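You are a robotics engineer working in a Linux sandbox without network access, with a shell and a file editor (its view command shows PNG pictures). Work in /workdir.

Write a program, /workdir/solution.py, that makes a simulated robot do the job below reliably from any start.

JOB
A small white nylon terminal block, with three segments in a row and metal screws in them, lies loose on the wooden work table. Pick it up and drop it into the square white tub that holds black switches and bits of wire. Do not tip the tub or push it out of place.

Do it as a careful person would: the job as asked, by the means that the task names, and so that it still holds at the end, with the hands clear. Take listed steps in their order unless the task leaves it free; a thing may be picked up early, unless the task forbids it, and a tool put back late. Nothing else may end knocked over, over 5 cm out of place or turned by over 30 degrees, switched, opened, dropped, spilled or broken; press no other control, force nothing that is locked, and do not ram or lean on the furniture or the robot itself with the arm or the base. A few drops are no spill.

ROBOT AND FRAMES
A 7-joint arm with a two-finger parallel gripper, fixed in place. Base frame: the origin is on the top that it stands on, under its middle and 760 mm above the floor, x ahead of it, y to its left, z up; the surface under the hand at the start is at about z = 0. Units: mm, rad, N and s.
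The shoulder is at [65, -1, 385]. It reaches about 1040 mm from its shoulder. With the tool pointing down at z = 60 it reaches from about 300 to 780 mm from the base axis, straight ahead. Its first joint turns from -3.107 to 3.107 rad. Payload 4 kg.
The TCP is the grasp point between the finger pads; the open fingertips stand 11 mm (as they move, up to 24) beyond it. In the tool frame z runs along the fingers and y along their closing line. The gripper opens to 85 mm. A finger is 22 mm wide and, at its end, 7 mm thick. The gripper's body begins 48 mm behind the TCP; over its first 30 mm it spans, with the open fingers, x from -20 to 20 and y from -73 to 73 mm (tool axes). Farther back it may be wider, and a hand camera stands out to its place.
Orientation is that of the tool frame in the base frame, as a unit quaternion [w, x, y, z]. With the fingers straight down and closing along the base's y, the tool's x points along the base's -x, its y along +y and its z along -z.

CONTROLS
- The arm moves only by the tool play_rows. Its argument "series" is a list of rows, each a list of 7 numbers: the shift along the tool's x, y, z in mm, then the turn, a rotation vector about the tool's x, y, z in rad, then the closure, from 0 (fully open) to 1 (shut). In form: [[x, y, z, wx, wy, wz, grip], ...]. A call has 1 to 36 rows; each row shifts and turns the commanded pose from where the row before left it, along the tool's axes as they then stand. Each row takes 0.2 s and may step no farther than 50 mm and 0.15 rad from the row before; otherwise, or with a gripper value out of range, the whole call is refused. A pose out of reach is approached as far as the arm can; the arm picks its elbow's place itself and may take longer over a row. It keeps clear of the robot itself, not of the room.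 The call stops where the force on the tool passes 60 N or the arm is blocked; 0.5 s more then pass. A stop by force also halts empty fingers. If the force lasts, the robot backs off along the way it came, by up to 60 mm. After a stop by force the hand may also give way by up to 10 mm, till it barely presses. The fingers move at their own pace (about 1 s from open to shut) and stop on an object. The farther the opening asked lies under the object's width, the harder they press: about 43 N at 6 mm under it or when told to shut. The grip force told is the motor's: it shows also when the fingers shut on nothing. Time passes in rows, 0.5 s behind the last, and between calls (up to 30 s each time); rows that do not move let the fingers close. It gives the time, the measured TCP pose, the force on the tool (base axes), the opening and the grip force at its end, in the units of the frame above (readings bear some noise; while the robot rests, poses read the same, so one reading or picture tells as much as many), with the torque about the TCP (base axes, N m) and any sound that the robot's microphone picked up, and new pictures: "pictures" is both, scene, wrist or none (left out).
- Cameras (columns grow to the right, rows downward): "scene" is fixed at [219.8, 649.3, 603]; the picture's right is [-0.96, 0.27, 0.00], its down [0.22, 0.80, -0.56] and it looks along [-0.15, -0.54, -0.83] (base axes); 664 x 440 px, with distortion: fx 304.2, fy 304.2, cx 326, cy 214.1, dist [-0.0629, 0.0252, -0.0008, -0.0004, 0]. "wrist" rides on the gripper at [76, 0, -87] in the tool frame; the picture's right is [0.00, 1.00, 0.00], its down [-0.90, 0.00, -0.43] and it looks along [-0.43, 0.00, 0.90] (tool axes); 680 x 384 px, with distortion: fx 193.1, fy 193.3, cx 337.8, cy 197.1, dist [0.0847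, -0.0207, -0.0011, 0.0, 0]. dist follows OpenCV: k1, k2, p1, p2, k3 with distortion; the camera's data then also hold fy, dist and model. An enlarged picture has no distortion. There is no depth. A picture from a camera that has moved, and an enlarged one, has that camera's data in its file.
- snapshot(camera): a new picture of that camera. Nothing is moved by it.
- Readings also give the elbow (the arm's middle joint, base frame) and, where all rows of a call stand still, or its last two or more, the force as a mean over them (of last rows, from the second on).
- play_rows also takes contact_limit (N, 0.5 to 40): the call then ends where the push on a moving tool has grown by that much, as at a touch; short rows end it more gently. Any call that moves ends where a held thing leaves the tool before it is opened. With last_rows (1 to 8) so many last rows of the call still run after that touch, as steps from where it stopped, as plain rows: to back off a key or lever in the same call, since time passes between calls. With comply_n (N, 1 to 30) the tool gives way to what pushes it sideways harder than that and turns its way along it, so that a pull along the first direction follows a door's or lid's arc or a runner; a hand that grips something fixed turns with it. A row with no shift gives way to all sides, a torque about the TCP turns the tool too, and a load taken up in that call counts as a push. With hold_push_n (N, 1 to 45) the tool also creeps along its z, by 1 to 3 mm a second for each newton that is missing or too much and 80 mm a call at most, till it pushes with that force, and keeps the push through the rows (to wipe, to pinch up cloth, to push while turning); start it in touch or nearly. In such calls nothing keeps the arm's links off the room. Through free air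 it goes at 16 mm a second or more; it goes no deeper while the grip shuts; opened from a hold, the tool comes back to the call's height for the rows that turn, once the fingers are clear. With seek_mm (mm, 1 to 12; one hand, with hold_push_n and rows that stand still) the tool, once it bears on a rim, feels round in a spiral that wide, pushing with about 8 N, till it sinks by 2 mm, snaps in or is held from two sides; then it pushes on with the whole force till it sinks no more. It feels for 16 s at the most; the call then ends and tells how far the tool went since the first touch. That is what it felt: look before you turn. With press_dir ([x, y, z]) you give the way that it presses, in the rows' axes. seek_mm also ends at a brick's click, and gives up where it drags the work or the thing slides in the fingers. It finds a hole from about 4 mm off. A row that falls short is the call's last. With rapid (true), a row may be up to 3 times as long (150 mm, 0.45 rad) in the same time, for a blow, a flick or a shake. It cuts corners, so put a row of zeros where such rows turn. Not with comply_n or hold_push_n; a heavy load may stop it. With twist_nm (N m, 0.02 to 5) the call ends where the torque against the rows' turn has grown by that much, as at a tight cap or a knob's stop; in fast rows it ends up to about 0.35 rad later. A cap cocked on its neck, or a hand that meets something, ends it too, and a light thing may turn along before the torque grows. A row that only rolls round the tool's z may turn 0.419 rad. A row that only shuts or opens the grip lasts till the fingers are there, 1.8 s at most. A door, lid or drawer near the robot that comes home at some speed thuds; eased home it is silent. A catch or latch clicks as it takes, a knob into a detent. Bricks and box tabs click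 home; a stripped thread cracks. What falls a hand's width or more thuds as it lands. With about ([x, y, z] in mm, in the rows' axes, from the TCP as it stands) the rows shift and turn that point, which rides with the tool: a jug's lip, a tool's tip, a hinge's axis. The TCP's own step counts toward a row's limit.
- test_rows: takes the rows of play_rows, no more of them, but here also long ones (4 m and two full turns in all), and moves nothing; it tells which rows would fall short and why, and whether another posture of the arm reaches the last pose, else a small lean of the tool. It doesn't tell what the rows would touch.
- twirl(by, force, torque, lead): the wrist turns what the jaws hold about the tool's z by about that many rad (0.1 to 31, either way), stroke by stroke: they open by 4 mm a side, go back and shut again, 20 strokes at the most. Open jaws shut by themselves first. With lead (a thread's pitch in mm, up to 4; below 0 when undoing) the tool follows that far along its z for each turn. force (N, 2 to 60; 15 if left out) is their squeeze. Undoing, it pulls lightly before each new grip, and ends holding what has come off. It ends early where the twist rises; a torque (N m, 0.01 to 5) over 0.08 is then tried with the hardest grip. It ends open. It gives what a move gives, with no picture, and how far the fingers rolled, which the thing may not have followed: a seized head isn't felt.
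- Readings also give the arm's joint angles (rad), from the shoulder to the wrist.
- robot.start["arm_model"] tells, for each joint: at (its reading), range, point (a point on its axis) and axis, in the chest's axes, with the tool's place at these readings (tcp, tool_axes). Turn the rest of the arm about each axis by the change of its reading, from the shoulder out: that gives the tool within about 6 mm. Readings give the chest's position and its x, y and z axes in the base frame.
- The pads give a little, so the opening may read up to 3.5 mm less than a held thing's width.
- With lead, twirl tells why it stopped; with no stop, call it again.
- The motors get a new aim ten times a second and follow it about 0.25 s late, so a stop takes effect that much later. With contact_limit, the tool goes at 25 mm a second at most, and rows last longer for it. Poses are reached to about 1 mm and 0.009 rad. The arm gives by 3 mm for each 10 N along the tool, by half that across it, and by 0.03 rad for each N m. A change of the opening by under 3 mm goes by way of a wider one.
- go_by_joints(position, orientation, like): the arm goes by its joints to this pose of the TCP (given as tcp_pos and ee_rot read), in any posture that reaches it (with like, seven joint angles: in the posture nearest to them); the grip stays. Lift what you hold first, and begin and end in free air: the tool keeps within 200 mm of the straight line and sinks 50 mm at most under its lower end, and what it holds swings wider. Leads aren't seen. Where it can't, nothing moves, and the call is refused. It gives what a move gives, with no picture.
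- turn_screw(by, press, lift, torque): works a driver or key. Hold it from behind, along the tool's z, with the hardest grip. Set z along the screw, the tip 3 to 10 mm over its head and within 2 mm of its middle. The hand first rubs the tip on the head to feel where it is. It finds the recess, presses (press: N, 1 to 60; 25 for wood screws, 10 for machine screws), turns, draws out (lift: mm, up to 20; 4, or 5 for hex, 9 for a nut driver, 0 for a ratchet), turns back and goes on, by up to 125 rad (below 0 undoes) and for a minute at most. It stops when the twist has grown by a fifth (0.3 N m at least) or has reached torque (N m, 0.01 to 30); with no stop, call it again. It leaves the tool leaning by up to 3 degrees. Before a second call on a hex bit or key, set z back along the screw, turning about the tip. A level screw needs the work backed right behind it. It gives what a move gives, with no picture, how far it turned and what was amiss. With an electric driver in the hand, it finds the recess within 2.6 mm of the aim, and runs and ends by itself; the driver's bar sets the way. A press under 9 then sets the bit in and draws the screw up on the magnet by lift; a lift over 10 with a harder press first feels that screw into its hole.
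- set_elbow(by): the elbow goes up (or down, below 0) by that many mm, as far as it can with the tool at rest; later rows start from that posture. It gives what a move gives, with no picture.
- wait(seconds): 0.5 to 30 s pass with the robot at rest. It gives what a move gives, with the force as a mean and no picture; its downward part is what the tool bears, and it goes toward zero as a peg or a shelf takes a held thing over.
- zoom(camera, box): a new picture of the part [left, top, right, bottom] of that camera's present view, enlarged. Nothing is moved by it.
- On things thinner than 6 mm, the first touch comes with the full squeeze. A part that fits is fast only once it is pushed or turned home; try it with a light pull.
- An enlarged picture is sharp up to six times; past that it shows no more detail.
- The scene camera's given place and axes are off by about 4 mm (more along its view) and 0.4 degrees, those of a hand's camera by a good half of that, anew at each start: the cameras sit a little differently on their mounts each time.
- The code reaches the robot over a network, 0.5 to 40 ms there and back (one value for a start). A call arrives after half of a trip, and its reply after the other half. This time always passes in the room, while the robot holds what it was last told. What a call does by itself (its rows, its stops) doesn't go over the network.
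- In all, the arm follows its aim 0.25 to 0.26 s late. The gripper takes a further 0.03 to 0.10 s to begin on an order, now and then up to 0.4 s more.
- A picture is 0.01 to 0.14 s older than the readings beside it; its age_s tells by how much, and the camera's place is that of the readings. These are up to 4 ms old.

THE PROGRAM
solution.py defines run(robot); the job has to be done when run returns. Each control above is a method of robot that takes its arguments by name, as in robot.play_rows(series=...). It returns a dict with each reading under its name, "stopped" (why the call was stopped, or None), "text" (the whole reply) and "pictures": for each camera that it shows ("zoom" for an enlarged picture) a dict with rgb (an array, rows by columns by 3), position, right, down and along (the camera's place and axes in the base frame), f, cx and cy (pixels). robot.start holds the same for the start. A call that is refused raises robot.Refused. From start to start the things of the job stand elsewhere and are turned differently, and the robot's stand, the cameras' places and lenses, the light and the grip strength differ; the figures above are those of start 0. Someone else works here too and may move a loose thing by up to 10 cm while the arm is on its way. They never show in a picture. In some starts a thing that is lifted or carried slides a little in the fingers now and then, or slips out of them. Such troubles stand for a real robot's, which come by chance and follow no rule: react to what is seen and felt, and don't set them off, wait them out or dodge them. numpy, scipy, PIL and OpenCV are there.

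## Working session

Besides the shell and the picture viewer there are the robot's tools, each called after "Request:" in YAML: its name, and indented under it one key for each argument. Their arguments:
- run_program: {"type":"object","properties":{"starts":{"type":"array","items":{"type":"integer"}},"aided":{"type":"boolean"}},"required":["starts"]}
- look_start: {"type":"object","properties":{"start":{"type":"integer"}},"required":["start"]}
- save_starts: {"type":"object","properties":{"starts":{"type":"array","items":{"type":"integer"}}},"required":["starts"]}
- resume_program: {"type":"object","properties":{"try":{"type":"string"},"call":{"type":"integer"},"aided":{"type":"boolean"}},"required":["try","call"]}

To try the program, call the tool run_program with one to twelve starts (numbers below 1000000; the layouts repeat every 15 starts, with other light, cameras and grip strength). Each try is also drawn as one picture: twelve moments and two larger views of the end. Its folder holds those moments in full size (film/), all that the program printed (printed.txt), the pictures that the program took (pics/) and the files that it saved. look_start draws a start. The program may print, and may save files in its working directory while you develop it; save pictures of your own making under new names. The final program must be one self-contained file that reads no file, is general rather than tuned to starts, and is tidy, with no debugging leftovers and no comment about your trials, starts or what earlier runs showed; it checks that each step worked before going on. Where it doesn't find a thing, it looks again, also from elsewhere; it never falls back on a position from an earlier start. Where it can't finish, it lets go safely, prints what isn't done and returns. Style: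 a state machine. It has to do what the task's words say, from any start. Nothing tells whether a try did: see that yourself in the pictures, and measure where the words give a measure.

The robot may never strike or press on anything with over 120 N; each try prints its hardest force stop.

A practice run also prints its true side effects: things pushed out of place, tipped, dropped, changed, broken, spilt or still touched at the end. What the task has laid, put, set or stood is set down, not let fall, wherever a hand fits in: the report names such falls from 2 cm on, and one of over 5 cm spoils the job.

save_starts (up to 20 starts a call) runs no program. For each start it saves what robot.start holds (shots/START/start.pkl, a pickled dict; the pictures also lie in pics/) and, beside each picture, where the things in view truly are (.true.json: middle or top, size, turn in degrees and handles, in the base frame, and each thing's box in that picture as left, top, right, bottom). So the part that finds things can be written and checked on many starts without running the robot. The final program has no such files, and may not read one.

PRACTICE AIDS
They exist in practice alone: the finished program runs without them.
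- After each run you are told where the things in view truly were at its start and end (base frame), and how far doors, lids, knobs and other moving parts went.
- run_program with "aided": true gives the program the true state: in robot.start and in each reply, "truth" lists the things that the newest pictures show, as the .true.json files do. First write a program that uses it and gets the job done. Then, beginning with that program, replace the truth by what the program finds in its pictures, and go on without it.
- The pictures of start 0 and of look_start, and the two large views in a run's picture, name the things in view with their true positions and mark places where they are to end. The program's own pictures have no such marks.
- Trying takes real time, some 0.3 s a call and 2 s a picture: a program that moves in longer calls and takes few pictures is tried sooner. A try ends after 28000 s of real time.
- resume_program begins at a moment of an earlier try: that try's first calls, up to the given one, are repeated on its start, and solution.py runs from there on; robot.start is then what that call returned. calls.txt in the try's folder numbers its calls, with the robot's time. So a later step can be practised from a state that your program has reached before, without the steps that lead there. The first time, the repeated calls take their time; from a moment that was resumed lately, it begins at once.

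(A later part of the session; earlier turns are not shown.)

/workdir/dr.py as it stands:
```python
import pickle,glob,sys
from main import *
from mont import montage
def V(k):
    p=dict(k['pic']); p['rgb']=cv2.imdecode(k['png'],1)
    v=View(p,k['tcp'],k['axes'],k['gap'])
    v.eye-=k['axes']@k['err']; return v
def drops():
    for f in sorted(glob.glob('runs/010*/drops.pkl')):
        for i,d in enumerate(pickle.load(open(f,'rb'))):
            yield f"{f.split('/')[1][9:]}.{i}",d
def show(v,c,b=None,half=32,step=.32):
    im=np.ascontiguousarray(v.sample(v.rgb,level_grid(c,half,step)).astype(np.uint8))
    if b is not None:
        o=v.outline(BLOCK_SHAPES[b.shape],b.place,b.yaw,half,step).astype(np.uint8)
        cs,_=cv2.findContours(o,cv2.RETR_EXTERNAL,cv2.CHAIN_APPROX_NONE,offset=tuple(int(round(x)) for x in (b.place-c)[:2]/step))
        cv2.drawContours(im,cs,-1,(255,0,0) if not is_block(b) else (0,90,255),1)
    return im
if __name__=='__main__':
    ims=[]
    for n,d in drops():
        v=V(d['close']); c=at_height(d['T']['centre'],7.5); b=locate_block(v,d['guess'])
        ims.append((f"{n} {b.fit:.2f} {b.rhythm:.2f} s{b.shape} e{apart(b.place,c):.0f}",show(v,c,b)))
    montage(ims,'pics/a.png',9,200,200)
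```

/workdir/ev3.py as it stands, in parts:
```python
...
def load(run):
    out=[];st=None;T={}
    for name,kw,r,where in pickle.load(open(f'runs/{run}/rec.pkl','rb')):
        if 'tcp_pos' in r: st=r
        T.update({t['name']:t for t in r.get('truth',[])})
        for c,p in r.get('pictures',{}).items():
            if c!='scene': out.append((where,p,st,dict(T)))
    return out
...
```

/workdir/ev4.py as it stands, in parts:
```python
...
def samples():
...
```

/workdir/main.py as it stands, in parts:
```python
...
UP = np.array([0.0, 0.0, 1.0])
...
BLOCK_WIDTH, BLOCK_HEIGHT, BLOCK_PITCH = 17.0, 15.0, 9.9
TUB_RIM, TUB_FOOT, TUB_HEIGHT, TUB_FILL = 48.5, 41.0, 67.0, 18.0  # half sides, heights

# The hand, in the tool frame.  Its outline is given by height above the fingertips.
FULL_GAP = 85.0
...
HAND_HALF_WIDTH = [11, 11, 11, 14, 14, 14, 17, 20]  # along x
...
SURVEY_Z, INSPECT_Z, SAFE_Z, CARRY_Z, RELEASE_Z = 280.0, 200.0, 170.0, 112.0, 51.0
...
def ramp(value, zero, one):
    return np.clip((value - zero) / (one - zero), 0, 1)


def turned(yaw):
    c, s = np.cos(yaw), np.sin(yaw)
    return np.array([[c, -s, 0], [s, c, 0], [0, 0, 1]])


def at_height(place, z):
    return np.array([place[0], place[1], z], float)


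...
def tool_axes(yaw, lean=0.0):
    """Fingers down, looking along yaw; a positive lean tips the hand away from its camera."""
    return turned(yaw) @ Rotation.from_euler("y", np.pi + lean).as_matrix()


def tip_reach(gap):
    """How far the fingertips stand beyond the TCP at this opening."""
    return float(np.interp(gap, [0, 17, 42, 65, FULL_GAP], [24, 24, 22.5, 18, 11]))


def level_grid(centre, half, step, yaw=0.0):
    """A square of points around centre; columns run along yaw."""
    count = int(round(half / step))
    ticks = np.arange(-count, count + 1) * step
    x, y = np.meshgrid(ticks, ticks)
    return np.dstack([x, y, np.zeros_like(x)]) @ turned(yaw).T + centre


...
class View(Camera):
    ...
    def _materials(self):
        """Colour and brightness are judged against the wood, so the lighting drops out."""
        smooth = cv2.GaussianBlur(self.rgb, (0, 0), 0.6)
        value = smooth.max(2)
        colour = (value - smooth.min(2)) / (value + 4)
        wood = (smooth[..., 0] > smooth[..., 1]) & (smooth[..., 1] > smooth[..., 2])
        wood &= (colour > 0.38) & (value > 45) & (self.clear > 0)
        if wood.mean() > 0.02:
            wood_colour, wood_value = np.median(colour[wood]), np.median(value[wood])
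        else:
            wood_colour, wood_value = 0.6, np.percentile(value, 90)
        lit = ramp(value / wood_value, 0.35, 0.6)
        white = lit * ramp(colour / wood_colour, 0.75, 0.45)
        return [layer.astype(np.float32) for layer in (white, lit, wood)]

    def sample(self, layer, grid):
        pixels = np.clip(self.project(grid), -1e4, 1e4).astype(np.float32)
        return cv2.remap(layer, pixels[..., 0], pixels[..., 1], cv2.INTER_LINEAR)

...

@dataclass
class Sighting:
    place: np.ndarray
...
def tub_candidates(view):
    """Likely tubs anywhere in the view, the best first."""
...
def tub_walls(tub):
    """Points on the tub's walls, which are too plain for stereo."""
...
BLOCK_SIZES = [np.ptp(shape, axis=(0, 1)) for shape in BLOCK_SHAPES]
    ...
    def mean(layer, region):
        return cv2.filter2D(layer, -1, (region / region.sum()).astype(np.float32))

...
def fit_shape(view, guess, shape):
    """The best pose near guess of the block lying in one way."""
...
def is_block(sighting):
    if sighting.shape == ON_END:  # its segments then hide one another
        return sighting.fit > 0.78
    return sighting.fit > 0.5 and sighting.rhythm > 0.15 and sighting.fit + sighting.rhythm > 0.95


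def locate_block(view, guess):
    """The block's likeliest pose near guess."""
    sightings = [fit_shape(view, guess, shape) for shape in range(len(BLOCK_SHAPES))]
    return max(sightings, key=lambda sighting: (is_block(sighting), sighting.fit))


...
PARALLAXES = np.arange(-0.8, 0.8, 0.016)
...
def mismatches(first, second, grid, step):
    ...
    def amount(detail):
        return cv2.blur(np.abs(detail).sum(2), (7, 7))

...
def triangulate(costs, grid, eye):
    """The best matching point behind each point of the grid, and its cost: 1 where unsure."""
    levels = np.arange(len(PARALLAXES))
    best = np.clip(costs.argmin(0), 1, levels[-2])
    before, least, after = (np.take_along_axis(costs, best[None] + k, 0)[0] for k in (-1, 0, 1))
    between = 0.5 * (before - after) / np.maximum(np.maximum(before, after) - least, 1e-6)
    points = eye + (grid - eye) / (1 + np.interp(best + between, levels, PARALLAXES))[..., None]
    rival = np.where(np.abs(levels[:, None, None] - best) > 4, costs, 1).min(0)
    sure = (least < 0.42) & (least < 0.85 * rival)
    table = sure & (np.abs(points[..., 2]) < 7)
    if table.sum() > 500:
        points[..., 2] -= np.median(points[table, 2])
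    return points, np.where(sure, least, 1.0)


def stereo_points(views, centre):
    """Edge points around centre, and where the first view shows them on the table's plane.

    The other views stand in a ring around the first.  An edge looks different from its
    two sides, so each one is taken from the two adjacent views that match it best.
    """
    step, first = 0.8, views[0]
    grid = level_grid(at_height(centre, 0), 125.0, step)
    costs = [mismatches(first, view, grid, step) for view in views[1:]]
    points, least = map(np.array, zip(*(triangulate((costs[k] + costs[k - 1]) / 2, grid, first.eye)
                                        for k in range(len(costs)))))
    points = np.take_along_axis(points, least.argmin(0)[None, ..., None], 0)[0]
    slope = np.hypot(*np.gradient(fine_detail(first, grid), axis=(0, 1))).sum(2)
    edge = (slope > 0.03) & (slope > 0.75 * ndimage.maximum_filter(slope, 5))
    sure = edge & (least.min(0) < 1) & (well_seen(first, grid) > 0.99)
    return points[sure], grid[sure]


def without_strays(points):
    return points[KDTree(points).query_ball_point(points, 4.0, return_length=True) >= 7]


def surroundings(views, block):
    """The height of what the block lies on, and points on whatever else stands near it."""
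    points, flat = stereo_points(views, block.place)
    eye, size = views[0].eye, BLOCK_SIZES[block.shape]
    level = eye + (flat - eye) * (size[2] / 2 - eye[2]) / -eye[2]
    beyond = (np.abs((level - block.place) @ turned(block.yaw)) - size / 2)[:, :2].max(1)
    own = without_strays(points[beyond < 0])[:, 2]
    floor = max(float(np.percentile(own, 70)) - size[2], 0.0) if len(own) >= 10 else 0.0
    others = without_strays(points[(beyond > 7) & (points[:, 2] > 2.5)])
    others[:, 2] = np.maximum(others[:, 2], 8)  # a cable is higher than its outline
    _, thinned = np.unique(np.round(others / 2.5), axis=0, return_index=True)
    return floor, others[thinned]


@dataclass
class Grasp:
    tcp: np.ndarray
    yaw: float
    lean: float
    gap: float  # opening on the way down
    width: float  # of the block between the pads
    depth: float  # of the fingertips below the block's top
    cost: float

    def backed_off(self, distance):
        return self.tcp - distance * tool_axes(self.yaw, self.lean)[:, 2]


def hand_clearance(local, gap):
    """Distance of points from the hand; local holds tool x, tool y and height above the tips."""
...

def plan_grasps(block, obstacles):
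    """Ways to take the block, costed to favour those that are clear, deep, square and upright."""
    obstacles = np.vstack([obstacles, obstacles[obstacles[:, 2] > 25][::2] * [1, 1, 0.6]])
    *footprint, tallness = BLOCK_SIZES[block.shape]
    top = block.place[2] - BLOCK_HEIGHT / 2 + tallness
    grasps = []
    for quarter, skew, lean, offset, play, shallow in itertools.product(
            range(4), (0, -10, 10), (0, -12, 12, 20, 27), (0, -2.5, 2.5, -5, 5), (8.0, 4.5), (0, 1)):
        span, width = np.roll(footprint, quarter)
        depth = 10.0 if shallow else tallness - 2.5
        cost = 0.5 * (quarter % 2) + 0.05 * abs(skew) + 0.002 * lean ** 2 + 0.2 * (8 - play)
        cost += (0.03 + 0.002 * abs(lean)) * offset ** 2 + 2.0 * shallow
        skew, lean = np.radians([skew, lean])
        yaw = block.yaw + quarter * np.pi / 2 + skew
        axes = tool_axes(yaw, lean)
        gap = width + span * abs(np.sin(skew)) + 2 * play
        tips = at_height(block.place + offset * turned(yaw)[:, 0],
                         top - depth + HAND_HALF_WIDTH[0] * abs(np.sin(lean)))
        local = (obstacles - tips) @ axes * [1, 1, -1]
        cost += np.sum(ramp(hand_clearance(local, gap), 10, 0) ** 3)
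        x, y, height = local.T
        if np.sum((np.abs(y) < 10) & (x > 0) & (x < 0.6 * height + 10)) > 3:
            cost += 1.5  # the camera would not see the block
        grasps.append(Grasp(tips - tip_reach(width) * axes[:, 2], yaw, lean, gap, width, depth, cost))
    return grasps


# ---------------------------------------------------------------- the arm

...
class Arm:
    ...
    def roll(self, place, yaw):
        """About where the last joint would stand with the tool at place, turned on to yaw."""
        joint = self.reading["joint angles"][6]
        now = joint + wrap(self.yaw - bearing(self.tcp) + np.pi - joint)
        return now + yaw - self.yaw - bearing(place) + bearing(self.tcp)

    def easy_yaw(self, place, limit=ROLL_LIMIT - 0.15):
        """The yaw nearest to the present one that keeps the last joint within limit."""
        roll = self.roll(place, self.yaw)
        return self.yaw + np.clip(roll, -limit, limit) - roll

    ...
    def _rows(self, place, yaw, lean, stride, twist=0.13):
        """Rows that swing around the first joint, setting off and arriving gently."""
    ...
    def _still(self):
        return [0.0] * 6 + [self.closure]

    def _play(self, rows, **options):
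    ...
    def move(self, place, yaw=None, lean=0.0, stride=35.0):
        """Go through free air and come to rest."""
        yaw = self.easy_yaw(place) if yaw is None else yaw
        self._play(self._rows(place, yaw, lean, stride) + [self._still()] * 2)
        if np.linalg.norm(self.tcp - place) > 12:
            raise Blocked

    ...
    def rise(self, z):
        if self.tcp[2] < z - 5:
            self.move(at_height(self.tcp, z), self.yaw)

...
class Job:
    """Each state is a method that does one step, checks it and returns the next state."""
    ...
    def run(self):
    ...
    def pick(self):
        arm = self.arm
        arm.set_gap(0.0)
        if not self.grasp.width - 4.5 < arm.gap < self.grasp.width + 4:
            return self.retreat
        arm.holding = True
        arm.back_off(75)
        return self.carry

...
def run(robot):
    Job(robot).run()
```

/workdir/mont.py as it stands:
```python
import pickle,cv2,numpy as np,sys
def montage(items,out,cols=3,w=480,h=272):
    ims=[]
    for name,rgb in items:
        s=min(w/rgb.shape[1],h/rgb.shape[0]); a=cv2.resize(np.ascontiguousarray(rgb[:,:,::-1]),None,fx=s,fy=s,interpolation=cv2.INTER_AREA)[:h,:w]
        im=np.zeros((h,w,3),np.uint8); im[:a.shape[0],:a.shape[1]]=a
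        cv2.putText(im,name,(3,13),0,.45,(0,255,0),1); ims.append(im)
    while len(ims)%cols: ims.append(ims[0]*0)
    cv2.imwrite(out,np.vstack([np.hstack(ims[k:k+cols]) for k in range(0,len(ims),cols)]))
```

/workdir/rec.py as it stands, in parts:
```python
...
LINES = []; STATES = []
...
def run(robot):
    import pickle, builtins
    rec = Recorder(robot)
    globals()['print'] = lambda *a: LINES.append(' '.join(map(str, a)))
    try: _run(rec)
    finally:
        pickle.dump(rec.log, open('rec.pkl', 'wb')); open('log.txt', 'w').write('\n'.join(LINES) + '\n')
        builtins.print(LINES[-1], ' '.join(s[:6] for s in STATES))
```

```bash
cat /tmp/bash_jobs.1000/13f0d453642d/stdout | tail -n +24; cd /workdir; cat > pf.py <<'E'
from dr import *
import cProfile,pstats
n,d=next(drops()); v=V(d['close']); views=[V(k) for k in d['stereo']]
def f():
    b=locate_block(v,d['guess']); fl,o=surroundings(views,b); plan_grasps(b,o); tub_candidates(V(d['before'][0]))
cProfile.run('f()','/tmp/p'); s=pstats.Stats('/tmp/p'); s.strip_dirs().sort_stats('cumtime').print_stats(18)
E
python3 pf.py | tail -22 | cut -c1-110
```

```text
32.5 s0 top15 floor0.0 cost8.5 w27 gap36 lean27 depth10 t5.7+0.9
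34.1 s2 top24 floor0.8 cost2.2 w27 gap43 lean0 depth13 t6.9+0.6
34.3 s2 top23 floor0.1 cost28.2 w17 gap31 lean27 depth10 t7.4+1.2
34.4 s1 top26 floor0.4 cost6.2 w15 gap36 lean20 depth10 t8.1+0.9
34.8 s1 top17 floor0.0 cost5.7 w27 gap46 lean27 depth10 t6.4+0.8
37.2 s0 top15 floor0.0 cost10.4 w17 gap33 lean27 depth10 t13.1+1.2
37.5 s0 top15 floor0.0 cost6.3 w27 gap36 lean27 depth10 t9.7+1.1
40.0 s0 top15 floor0.0 cost6.4 w27 gap46 lean27 depth12 t12.8+2.1
40.2 s1 top18 floor0.0 cost7.4 w27 gap36 lean27 depth10 t8.7+1.2
40.3 s0 top15 floor0.0 cost4.4 w27 gap39 lean27 depth12 t12.3+1.3
40.4 s0 top15 floor0.0 cost6.4 w17 gap38 lean27 depth10 t12.2+1.9
40.6 s2 top20 floor0.0 cost6.0 w17 gap38 lean27 depth10 t11.7+1.3
40.7 s0 top15 floor0.0 cost6.7 w17 gap31 lean27 depth10 t9.7+1.3
41.0 s0 top15 floor0.0 cost2.8 w17 gap38 lean-12 depth12 t11.6+1.0
41.1 s2 top23 floor0.4 cost3.0 w27 gap36 lean0 depth13 t11.6+1.1
41.4 s0 top15 floor0.0 cost2.3 w17 gap38 lean0 depth12 t19.1+1.3
41.5 s2 top25 floor0.0 cost10.6 w27 gap46 lean27 depth10 t26.8+1.1
45.2 s3 top27 floor0.0 cost2.0 w17 gap33 lean0 depth10 t18.4+3.1
45.5 s3 top27 floor0.0 cost2.0 w17 gap33 lean0 depth10 t13.9+1.6

   ncalls  tottime  percall  cumtime  percall filename:lineno(function)
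        1    0.000    0.000   48.968   48.968 {built-in method builtins.exec}
        1    0.000    0.000   48.967   48.967 <string>:1(<module>)
        1    0.001    0.001   48.967   48.967 pf.py:4(f)
       47    0.350    0.007   27.496    0.585 main.py:192(best_match)
     3384   25.743    0.008   25.743    0.008 {matchTemplate}
        1    0.031    0.031   21.029   21.029 main.py:243(tub_candidates)
       39    0.001    0.000   20.895    0.536 main.py:215(match_tub)
        1    0.009    0.009   18.857   18.857 main.py:435(surroundings)
        1    0.049    0.049   18.690   18.690 main.py:413(stereo_points)
        4    0.811    0.203   12.537    3.134 main.py:384(mismatches)
        1    0.000    0.000    6.738    6.738 main.py:357(locate_block)
        4    0.004    0.001    6.738    1.685 main.py:341(fit_shape)
        8    0.000    0.000    6.603    0.825 main.py:311(match_block)
        5    0.978    0.196    5.893    1.179 main.py:422(<genexpr>)
      804    0.726    0.001    5.814    0.007 main.py:386(amount)
        4    4.237    1.059    4.915    1.229 main.py:398(triangulate)
     7802    4.624    0.001    4.624    0.001 {method 'reduce' of 'numpy.ufunc' objects}
     2501    0.044    0.000    4.427    0.002 {method 'sum' of 'numpy.ndarray' objects}
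```

```bash
cd /workdir; python3 - <<'E'
s=open('main.py').read()
def rep(a,b):
    global s
    assert s.count(a)==1,(s.count(a),a)
    s=s.replace(a,b)
def between(a,b,new):
    global s
    i=s.index(a); j=s.index(b,i); s=s[:i]+new+s[j:]
between('def plan_grasps','# ---------------------------------------------------------------- the arm','''def pad_overlap(span, depth, lean, offset):
    """Area in mm2 that a pad covers of a face span wide, its lowest corner depth below the top."""
    half = HAND_HALF_WIDTH[0]
    along, below = np.meshgrid(np.arange(0.5, span) - span / 2 - offset, np.arange(0.5, depth))
    above = depth - below - half * abs(np.sin(lean))
    beside = along * np.cos(lean) - above * np.sin(lean)
    return float(np.sum((np.abs(beside) < half) & (along * np.sin(lean) + above * np.cos(lean) > 0)))


def plan_grasps(block, obstacles):
    """Ways to take the block, costed to favour those that are clear, firm, square and upright."""
    obstacles = np.vstack([obstacles, obstacles[obstacles[:, 2] > 25][::2] * [1, 1, 0.6]])
    *footprint, tallness = BLOCK_SIZES[block.shape]
    top = block.place[2] - BLOCK_HEIGHT / 2 + tallness
    grasps = []
    for quarter, skew, lean, offset, play, depth in itertools.product(
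            range(4), (0, -10, 10), (0, -12, 12, 20, 27), (0, -2.5, 2.5, -5, 5), (8.0, 4.5),
            (tallness - 2.5, 0.55 * tallness)):
        span, width = np.roll(footprint, quarter)
        cost = 0.3 * (quarter % 2) + 0.05 * abs(skew) + 0.0015 * lean ** 2 + 0.2 * (8 - play)
        cost += 0.03 * offset ** 2
        skew, lean = np.radians([skew, lean])
        cost += 12 * ramp(pad_overlap(span, depth, lean, offset), 240, 40) ** 2
        yaw = block.yaw + quarter * np.pi / 2 + skew
        axes = tool_axes(yaw, lean)
        gap = width + span * abs(np.sin(skew)) + 2 * play
        tips = at_height(block.place + offset * turned(yaw)[:, 0],
                         top - depth + HAND_HALF_WIDTH[0] * abs(np.sin(lean)))
        local = (obstacles - tips) @ axes * [1, 1, -1]
        cost += np.sum(ramp(hand_clearance(local, gap), 10, 0) ** 3)
        x, y, height = local.T
        if np.sum((np.abs(y) < 10) & (x > 0) & (x < 0.6 * height + 10)) > 3:
            cost += 1.5  # the camera would not see the block
        grasps.append(Grasp(tips - tip_reach(width) * axes[:, 2], yaw, lean, gap, width, depth, cost))
    return grasps


''')
rep("self.grasp.width - 4.5 < arm.gap","self.grasp.width - 5 < arm.gap")
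rep("return cv2.blur(np.abs(detail).sum(2), (7, 7))","return cv2.blur(cv2.transform(np.abs(detail), np.ones((1, 3))), (7, 7))")
rep('''    levels = np.arange(len(PARALLAXES))
    best = np.clip(costs.argmin(0), 1, levels[-2])
''','''    levels = np.arange(len(PARALLAXES), dtype=np.int16)
    best = np.clip(costs.argmin(0), 1, levels[-2]).astype(np.int16)
''')
open('main.py','w').write(s)
E
python3 -c "
from main import *
print(tool_axes(0,.47).round(2))
for l in (0,.47,-.47): print([pad_overlap(27,12.5,l,o) for o in (-5,0,5)],[pad_overlap(17,12.5,l,o) for o in (-5,0,5)])"
cat > dr3.py <<'E'
from dr import *
import time,os
C=pickle.load(open('obs.pkl','rb')) if os.path.exists('obs.pkl') else {}
for n,d in drops():
    if n not in '32.5 34.1 34.3 34.4 34.8 37.2 37.5 40.0 40.2 40.3 40.4 40.6 40.7 41.1 41.5 45.5'.split(): continue
    t=time.time()
    if n not in C:
        b=locate_block(V(d['close']),d['guess']); views=[V(k) for k in d['stereo']]; fl,o=surroundings(views,b); b.place=b.place+fl*UP
        C[n]=(b,np.vstack([o,tub_walls(Sighting(*d['tub'],1))]),views[0].sample(views[0].rgb,level_grid(b.place,45,.3)).astype(np.uint8),time.time()-t)
pickle.dump(C,open('obs.pkl','wb'))
ims=[]
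for n,(b,o,im,t) in C.items():
    g=min(plan_grasps(b,o),key=lambda g:g.cost); im=np.ascontiguousarray(im); P=lambda p:tuple(int(v) for v in (p-b.place)[:2]/.3+150)
    for p in o: cv2.circle(im,P(p),1,(0,0,255) if p[2]<14 else (255,255,0),-1)
    A=tool_axes(g.yaw,g.lean); tips=g.tcp+tip_reach(g.width)*A[:,2]
    for s in(-1,1): cv2.polylines(im,[np.array([P(tips+A@[x,s*(g.gap/2+y),0]) for x,y in((-11,0),(11,0),(11,8),(-11,8))])],True,(255,0,0),2)
    ims.append((f"{n} c{g.cost:.1f} lean{np.degrees(g.lean):.0f} d{g.depth:.0f} t{t:.0f}",im))
montage(ims,'pics/a.png',6,300,300)
E
time python3 dr3.py
```

```text
[[-0.89  0.   -0.45]
 [ 0.    1.    0.  ]
 [ 0.45  0.   -0.89]]
[228.0, 252.0, 228.0] [168.0, 204.0, 168.0]
[183.0, 179.0, 131.0] [156.0, 129.0, 77.0]
[131.0, 179.0, 183.0] [77.0, 129.0, 156.0]
real	4m42.991s
user	2m50.188s
sys	1m3.462s
```

View /workdir/pics/a.png

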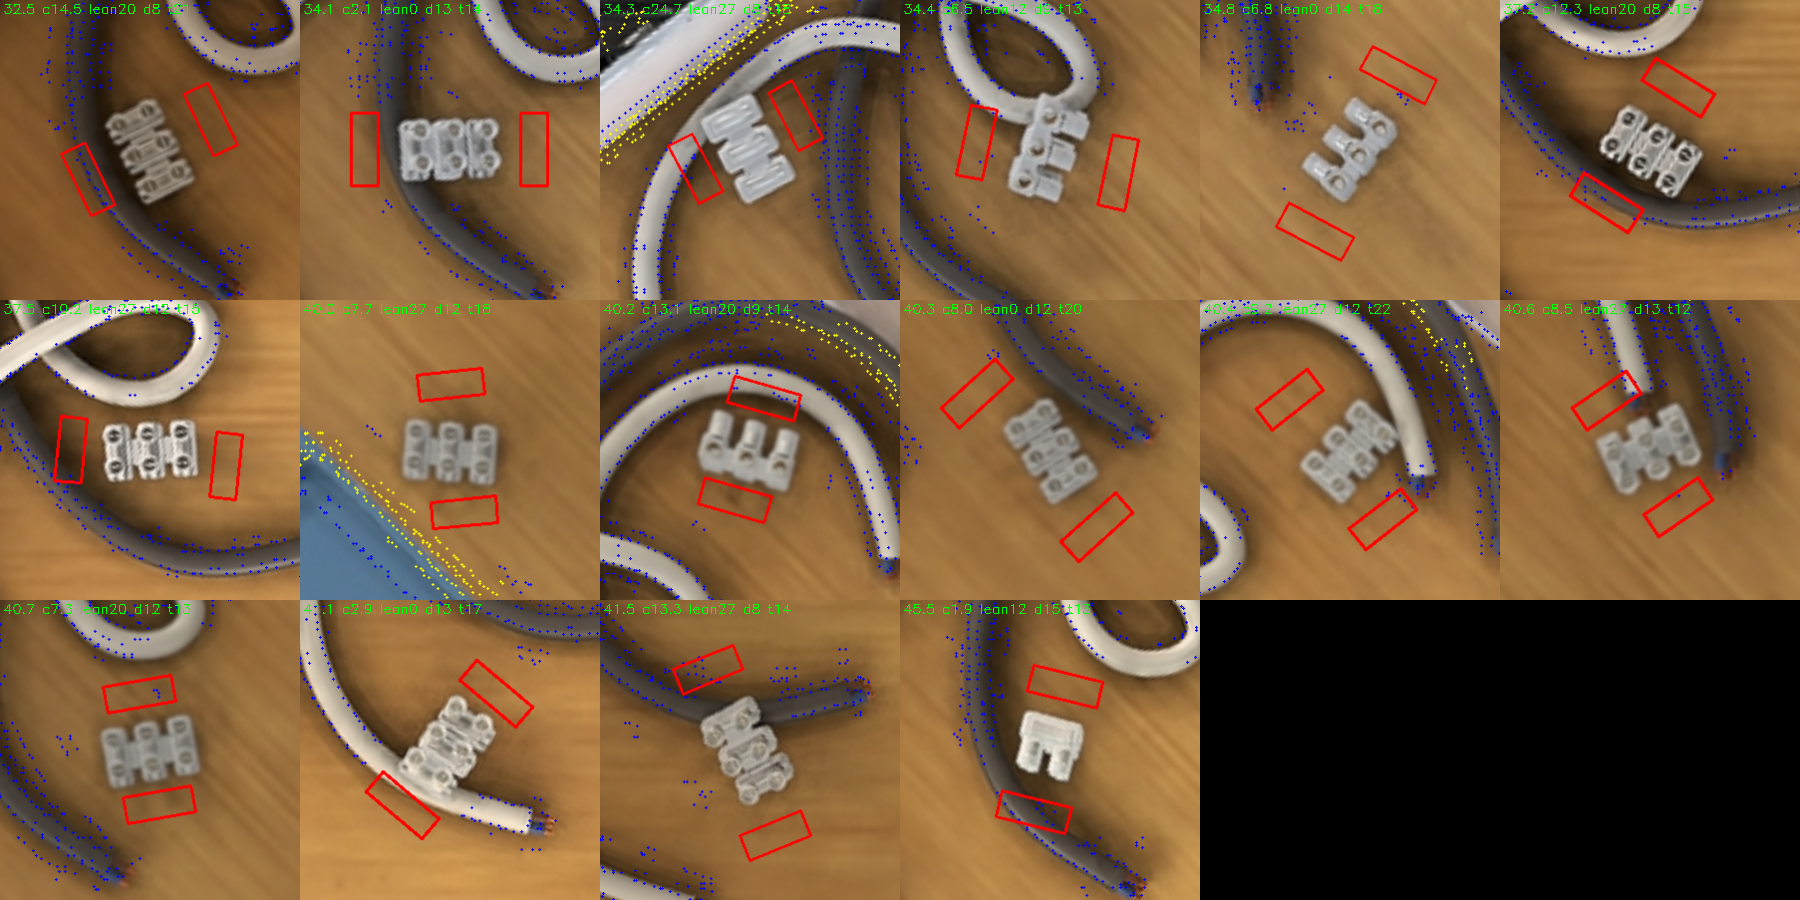

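```bash
cd /workdir; python3 - <<'E'
s=open('main.py').read()
def rep(a,b):
    global s
    assert s.count(a)==1,(s.count(a),a)
    s=s.replace(a,b)
def between(a,b,new):
    global s
    i=s.index(a); j=s.index(b,i); s=s[:i]+new+s[j:]
between('        wood = (smooth[..., 0] >','        return [layer.astype','''        warm = (smooth[..., 0] > smooth[..., 1]) & (smooth[..., 1] > smooth[..., 2])
        plain_wood = warm & (colour > 0.38) & (value > 45) & (self.clear > 0)
        if plain_wood.mean() > 0.02:
            wood_colour, wood_value = np.median(colour[plain_wood]), np.median(value[plain_wood])
        else:
            wood_colour, wood_value = 0.6, np.percentile(value, 90)
        lit = ramp(value / wood_value, 0.35, 0.6)
        white = lit * ramp(colour / wood_colour, 0.75, 0.45)
        wood = warm & (colour > 0.6 * wood_colour)
''')
between('def surroundings','@dataclass\nclass Grasp','''def surroundings(views, block):
    """The height of what the block lies on, and points on whatever else stands near it.

    Stereo gives the tall things.  It blurs low ones, such as cables, with the block, so
    these are taken from their colour wherever stereo shows that something stands up.
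    """
    view, size = views[0], BLOCK_SIZES[block.shape]

    def beyond_block(places):
        rays = places - view.eye
        level = view.eye + rays * (size[2] / 2 - view.eye[2]) / rays[:, 2:]
        return (np.abs((level - block.place) @ turned(block.yaw)) - size / 2)[:, :2].max(1)

    points = stereo_points(views, block.place)
    own = without_strays(points[beyond_block(points) < 0])[:, 2]
    floor = max(float(np.percentile(own, 80)) - size[2] + 1.5, 0.0) if len(own) >= 10 else 0.0
    raised = without_strays(points[(beyond_block(points) > 7) & (points[:, 2] > 2.5)])
    tall = raised[raised[:, 2] > CABLE_HEIGHT + 4]
    tall = tall[np.unique(np.round(tall / 2.5), axis=0, return_index=True)[1]]

    grid = level_grid(at_height(block.place, CABLE_HEIGHT), 60.0, 2.5)
    low = grid[view.sample((1 - view.wood) * view.clear, grid) > 0.5]
    low = low[(beyond_block(low) > 2.5) & (KDTree(raised).query(low)[0] < 18)]
    return floor, np.vstack([tall, low])


''')
rep('''    """Edge points around centre, and where the first view shows them on the table's plane.
''','''    """Points on the edges that the first view shows around centre.
''')
rep("    return points[sure], grid[sure]\n","    return points[sure]\n")
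rep("# half sides, heights\n","# half sides, heights\nCABLE_HEIGHT = 9.0\n")
open('main.py','w').write(s)
E
python3 -c "
from main import *
print(KDTree(np.zeros((0,3))).query(np.ones((2,3))), KDTree(np.ones((2,3))).query(np.zeros((0,3))), np.unique(np.zeros((0,3)),axis=0,return_index=True))"
rm obs.pkl; sed -i 's/ t{t:.0f}"/ fl{b.place[2]-7.5:.0f}"/; s/41.5 45.5/41.5 45.5 32.0 32.2/' dr3.py; export OPENBLAS_NUM_THREADS=1; time python3 dr3.py
```

```text
(array([inf, inf]), array([0, 0])) (array([], dtype=float64), array([], dtype=int64)) (array([], shape=(0, 3), dtype=float64), array([], dtype=int64))
real	5m35.987s
user	2m59.795s
sys	1m18.252s
```

View /workdir/pics/a.png

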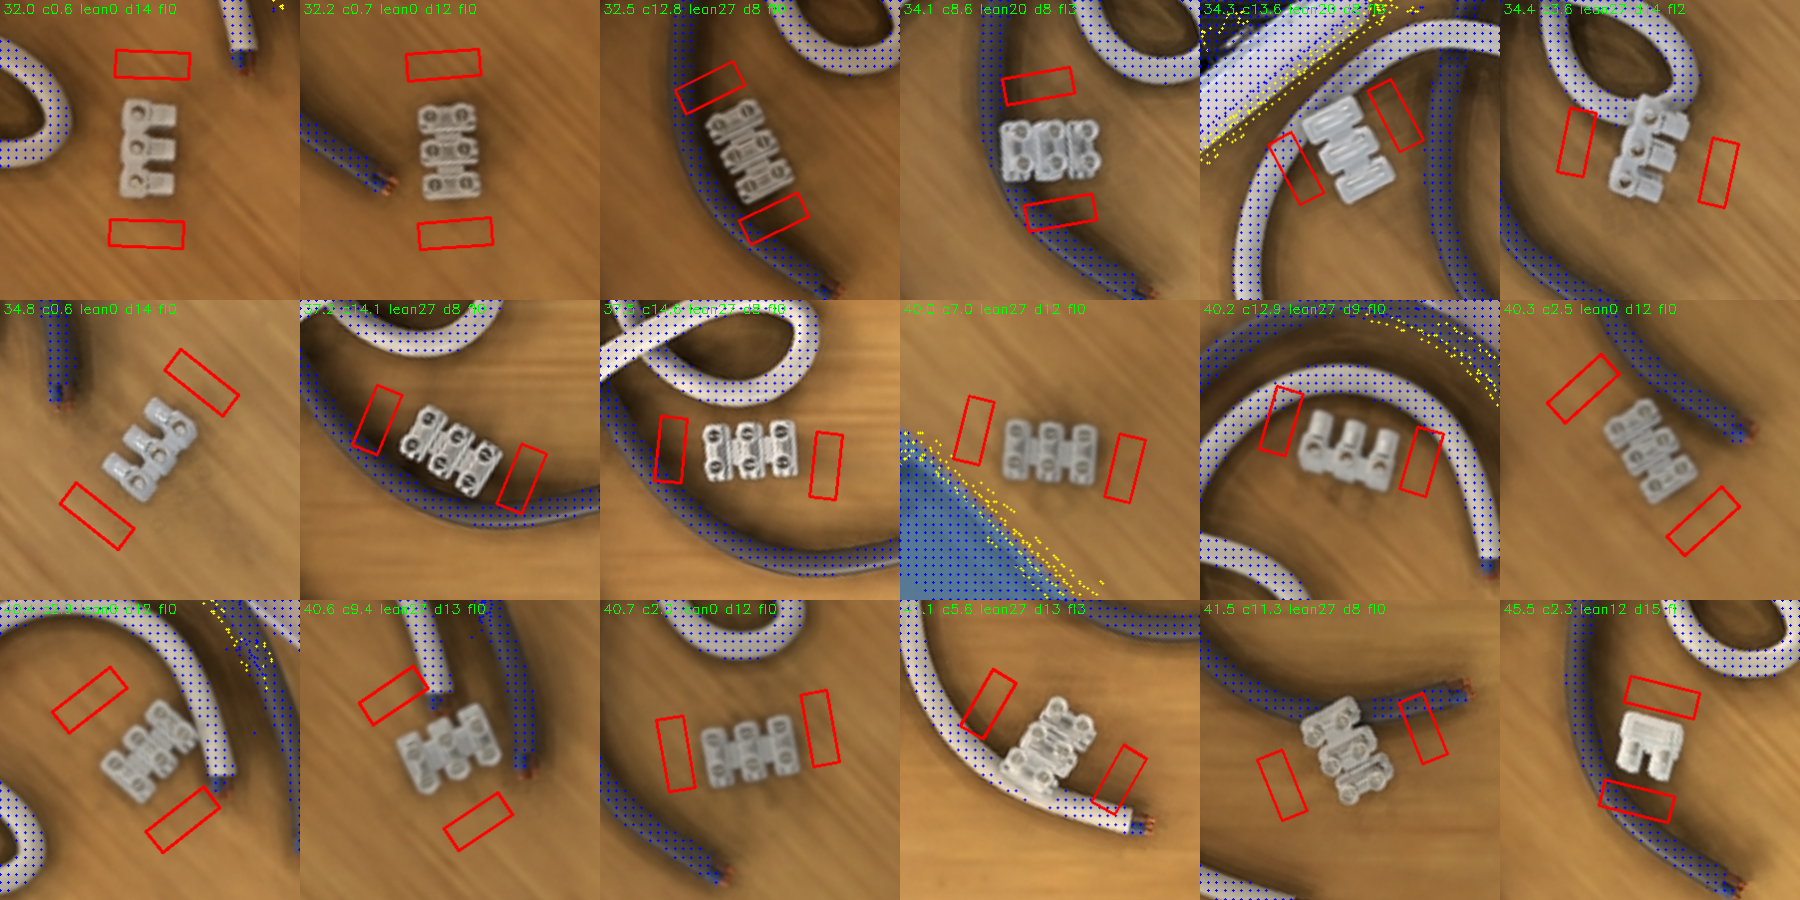

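```bash
cd /workdir; python3 - <<'E'
s=open('main.py').read()
def rep(a,b):
    global s
    assert s.count(a)==1,(s.count(a),a)
    s=s.replace(a,b)
rep('''    *footprint, tallness = BLOCK_SIZES''','''    margin = np.interp(obstacles[:, 2], [CABLE_HEIGHT, 30], [5, 10])  # tall things are less sure
    *footprint, tallness = BLOCK_SIZES''')
rep("ramp(hand_clearance(local, gap), 10, 0) ** 3","ramp(hand_clearance(local, gap), margin, 0) ** 3")
open('main.py','w').write(s)
E
cat > fp.py <<'E'
from ev4 import *
F=[];G=[]
for n,v,g,ok in samples():
    S=[fit_shape(v,g,k) for k in range(4)]
    if ok: b=max(S,key=lambda s:(is_block(s),s.fit)); G.append((round(b.fit,2),round(b.rhythm,2),b.shape,is_block(b)))
    else: F+=[(round(s.fit,2),round(s.rhythm,2),s.shape,tuple(int(x) for x in g[:2]),is_block(s)) for s in S]
print(len(G),sorted(G,key=lambda g:g[0]+g[1])[:5],[g for g in G if not g[3]])
print(len(F)//4,'accepted',[f for f in F if f[4]])
print('lying',sorted([f for f in F if f[2]<3 and f[0]>.42],key=lambda f:-f[0]-f[1])[:10]); print('end',sorted([f for f in F if f[2]==3],reverse=True)[:4])
E
export OPENBLAS_NUM_THREADS=1 MALLOC_TRIM_THRESHOLD_=1000000000 MALLOC_MMAP_THRESHOLD_=1000000000; time python3 fp.py
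cat > drop.py <<'E'

_carry = Job.carry; _drops = []
def _drop_carry(self):
    if len(_drops) < NDROPS:
        rng = np.random.default_rng(int(abs(self.arm.robot.start['tcp_pos'][0]) * 10) + len(_drops) + SEED)
        arm = self.arm
        _drops.append((arm.tcp - self.tub.place) * [1, 1, 0]); u = _drops[0] / np.linalg.norm(_drops[0])
        stop = at_height(self.tub.place + u * rng.uniform(70, 130) + np.cross(UP, u) * rng.uniform(-50, 5), CARRY_Z)
        arm.rise(CARRY_Z); arm.move(stop + u * 30)
        rows = arm._rows(stop, arm.easy_yaw(stop), 0.0, 25.0)
        for r in rows[-3:]: r[6] = 0.6
        LINES.append(f'dev drop at {np.round(stop)}')
        arm.robot.play_rows(series=rows + [[0] * 6 + [0.6]])
        arm._play([arm._still()] * 3)
    return _carry(self)
Job.carry = _drop_carry
E
sed -i "s/builtins.print(LINES\[-1\], ' '.join(s\[:6\] for s in STATES))/builtins.print(LINES[-1], len(STATES), 'states', STATES.count('retreat'), 'retreats', STATES.count('recover'), 'recovers', STATES.count('get_clear'), 'get_clear')/" rec.py
(cat main.py rec.py; echo 'NDROPS=5; SEED=0'; cat drop.py) > solution.py
```

```text
Still running in the background as job /tmp/bash_jobs.1000/4033ff027067 (pid 1432).
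```

```bash
cd /workdir; ls; cat /tmp/bash_jobs.1000/4033ff027067/stdout; cat /tmp/bash_jobs.1000/4033ff027067/stderr; cat /tmp/bash_jobs.1000/4033ff027067/rc; ps aux | grep python | head
```

```text
aided.py
collect.py
dr.py
dr2.py
dr3.py
drop.py
ev1.py
ev2.py
ev3.py
ev4.py
ev5.py
ev6.py
ev7.py
fp.py
lg.py
main.py
main_v1.py
main_v2.py
mont.py
obs.pkl
pf.py
pics
rec.py
runs
shots
solution.py
start0
vis.py
agent     1458  0.0  0.0   4320  2668 ?        S    17:44   0:00 grep pythoncat: /tmp/bash_jobs.1000/4033ff027067/rc: No such file or directory
```

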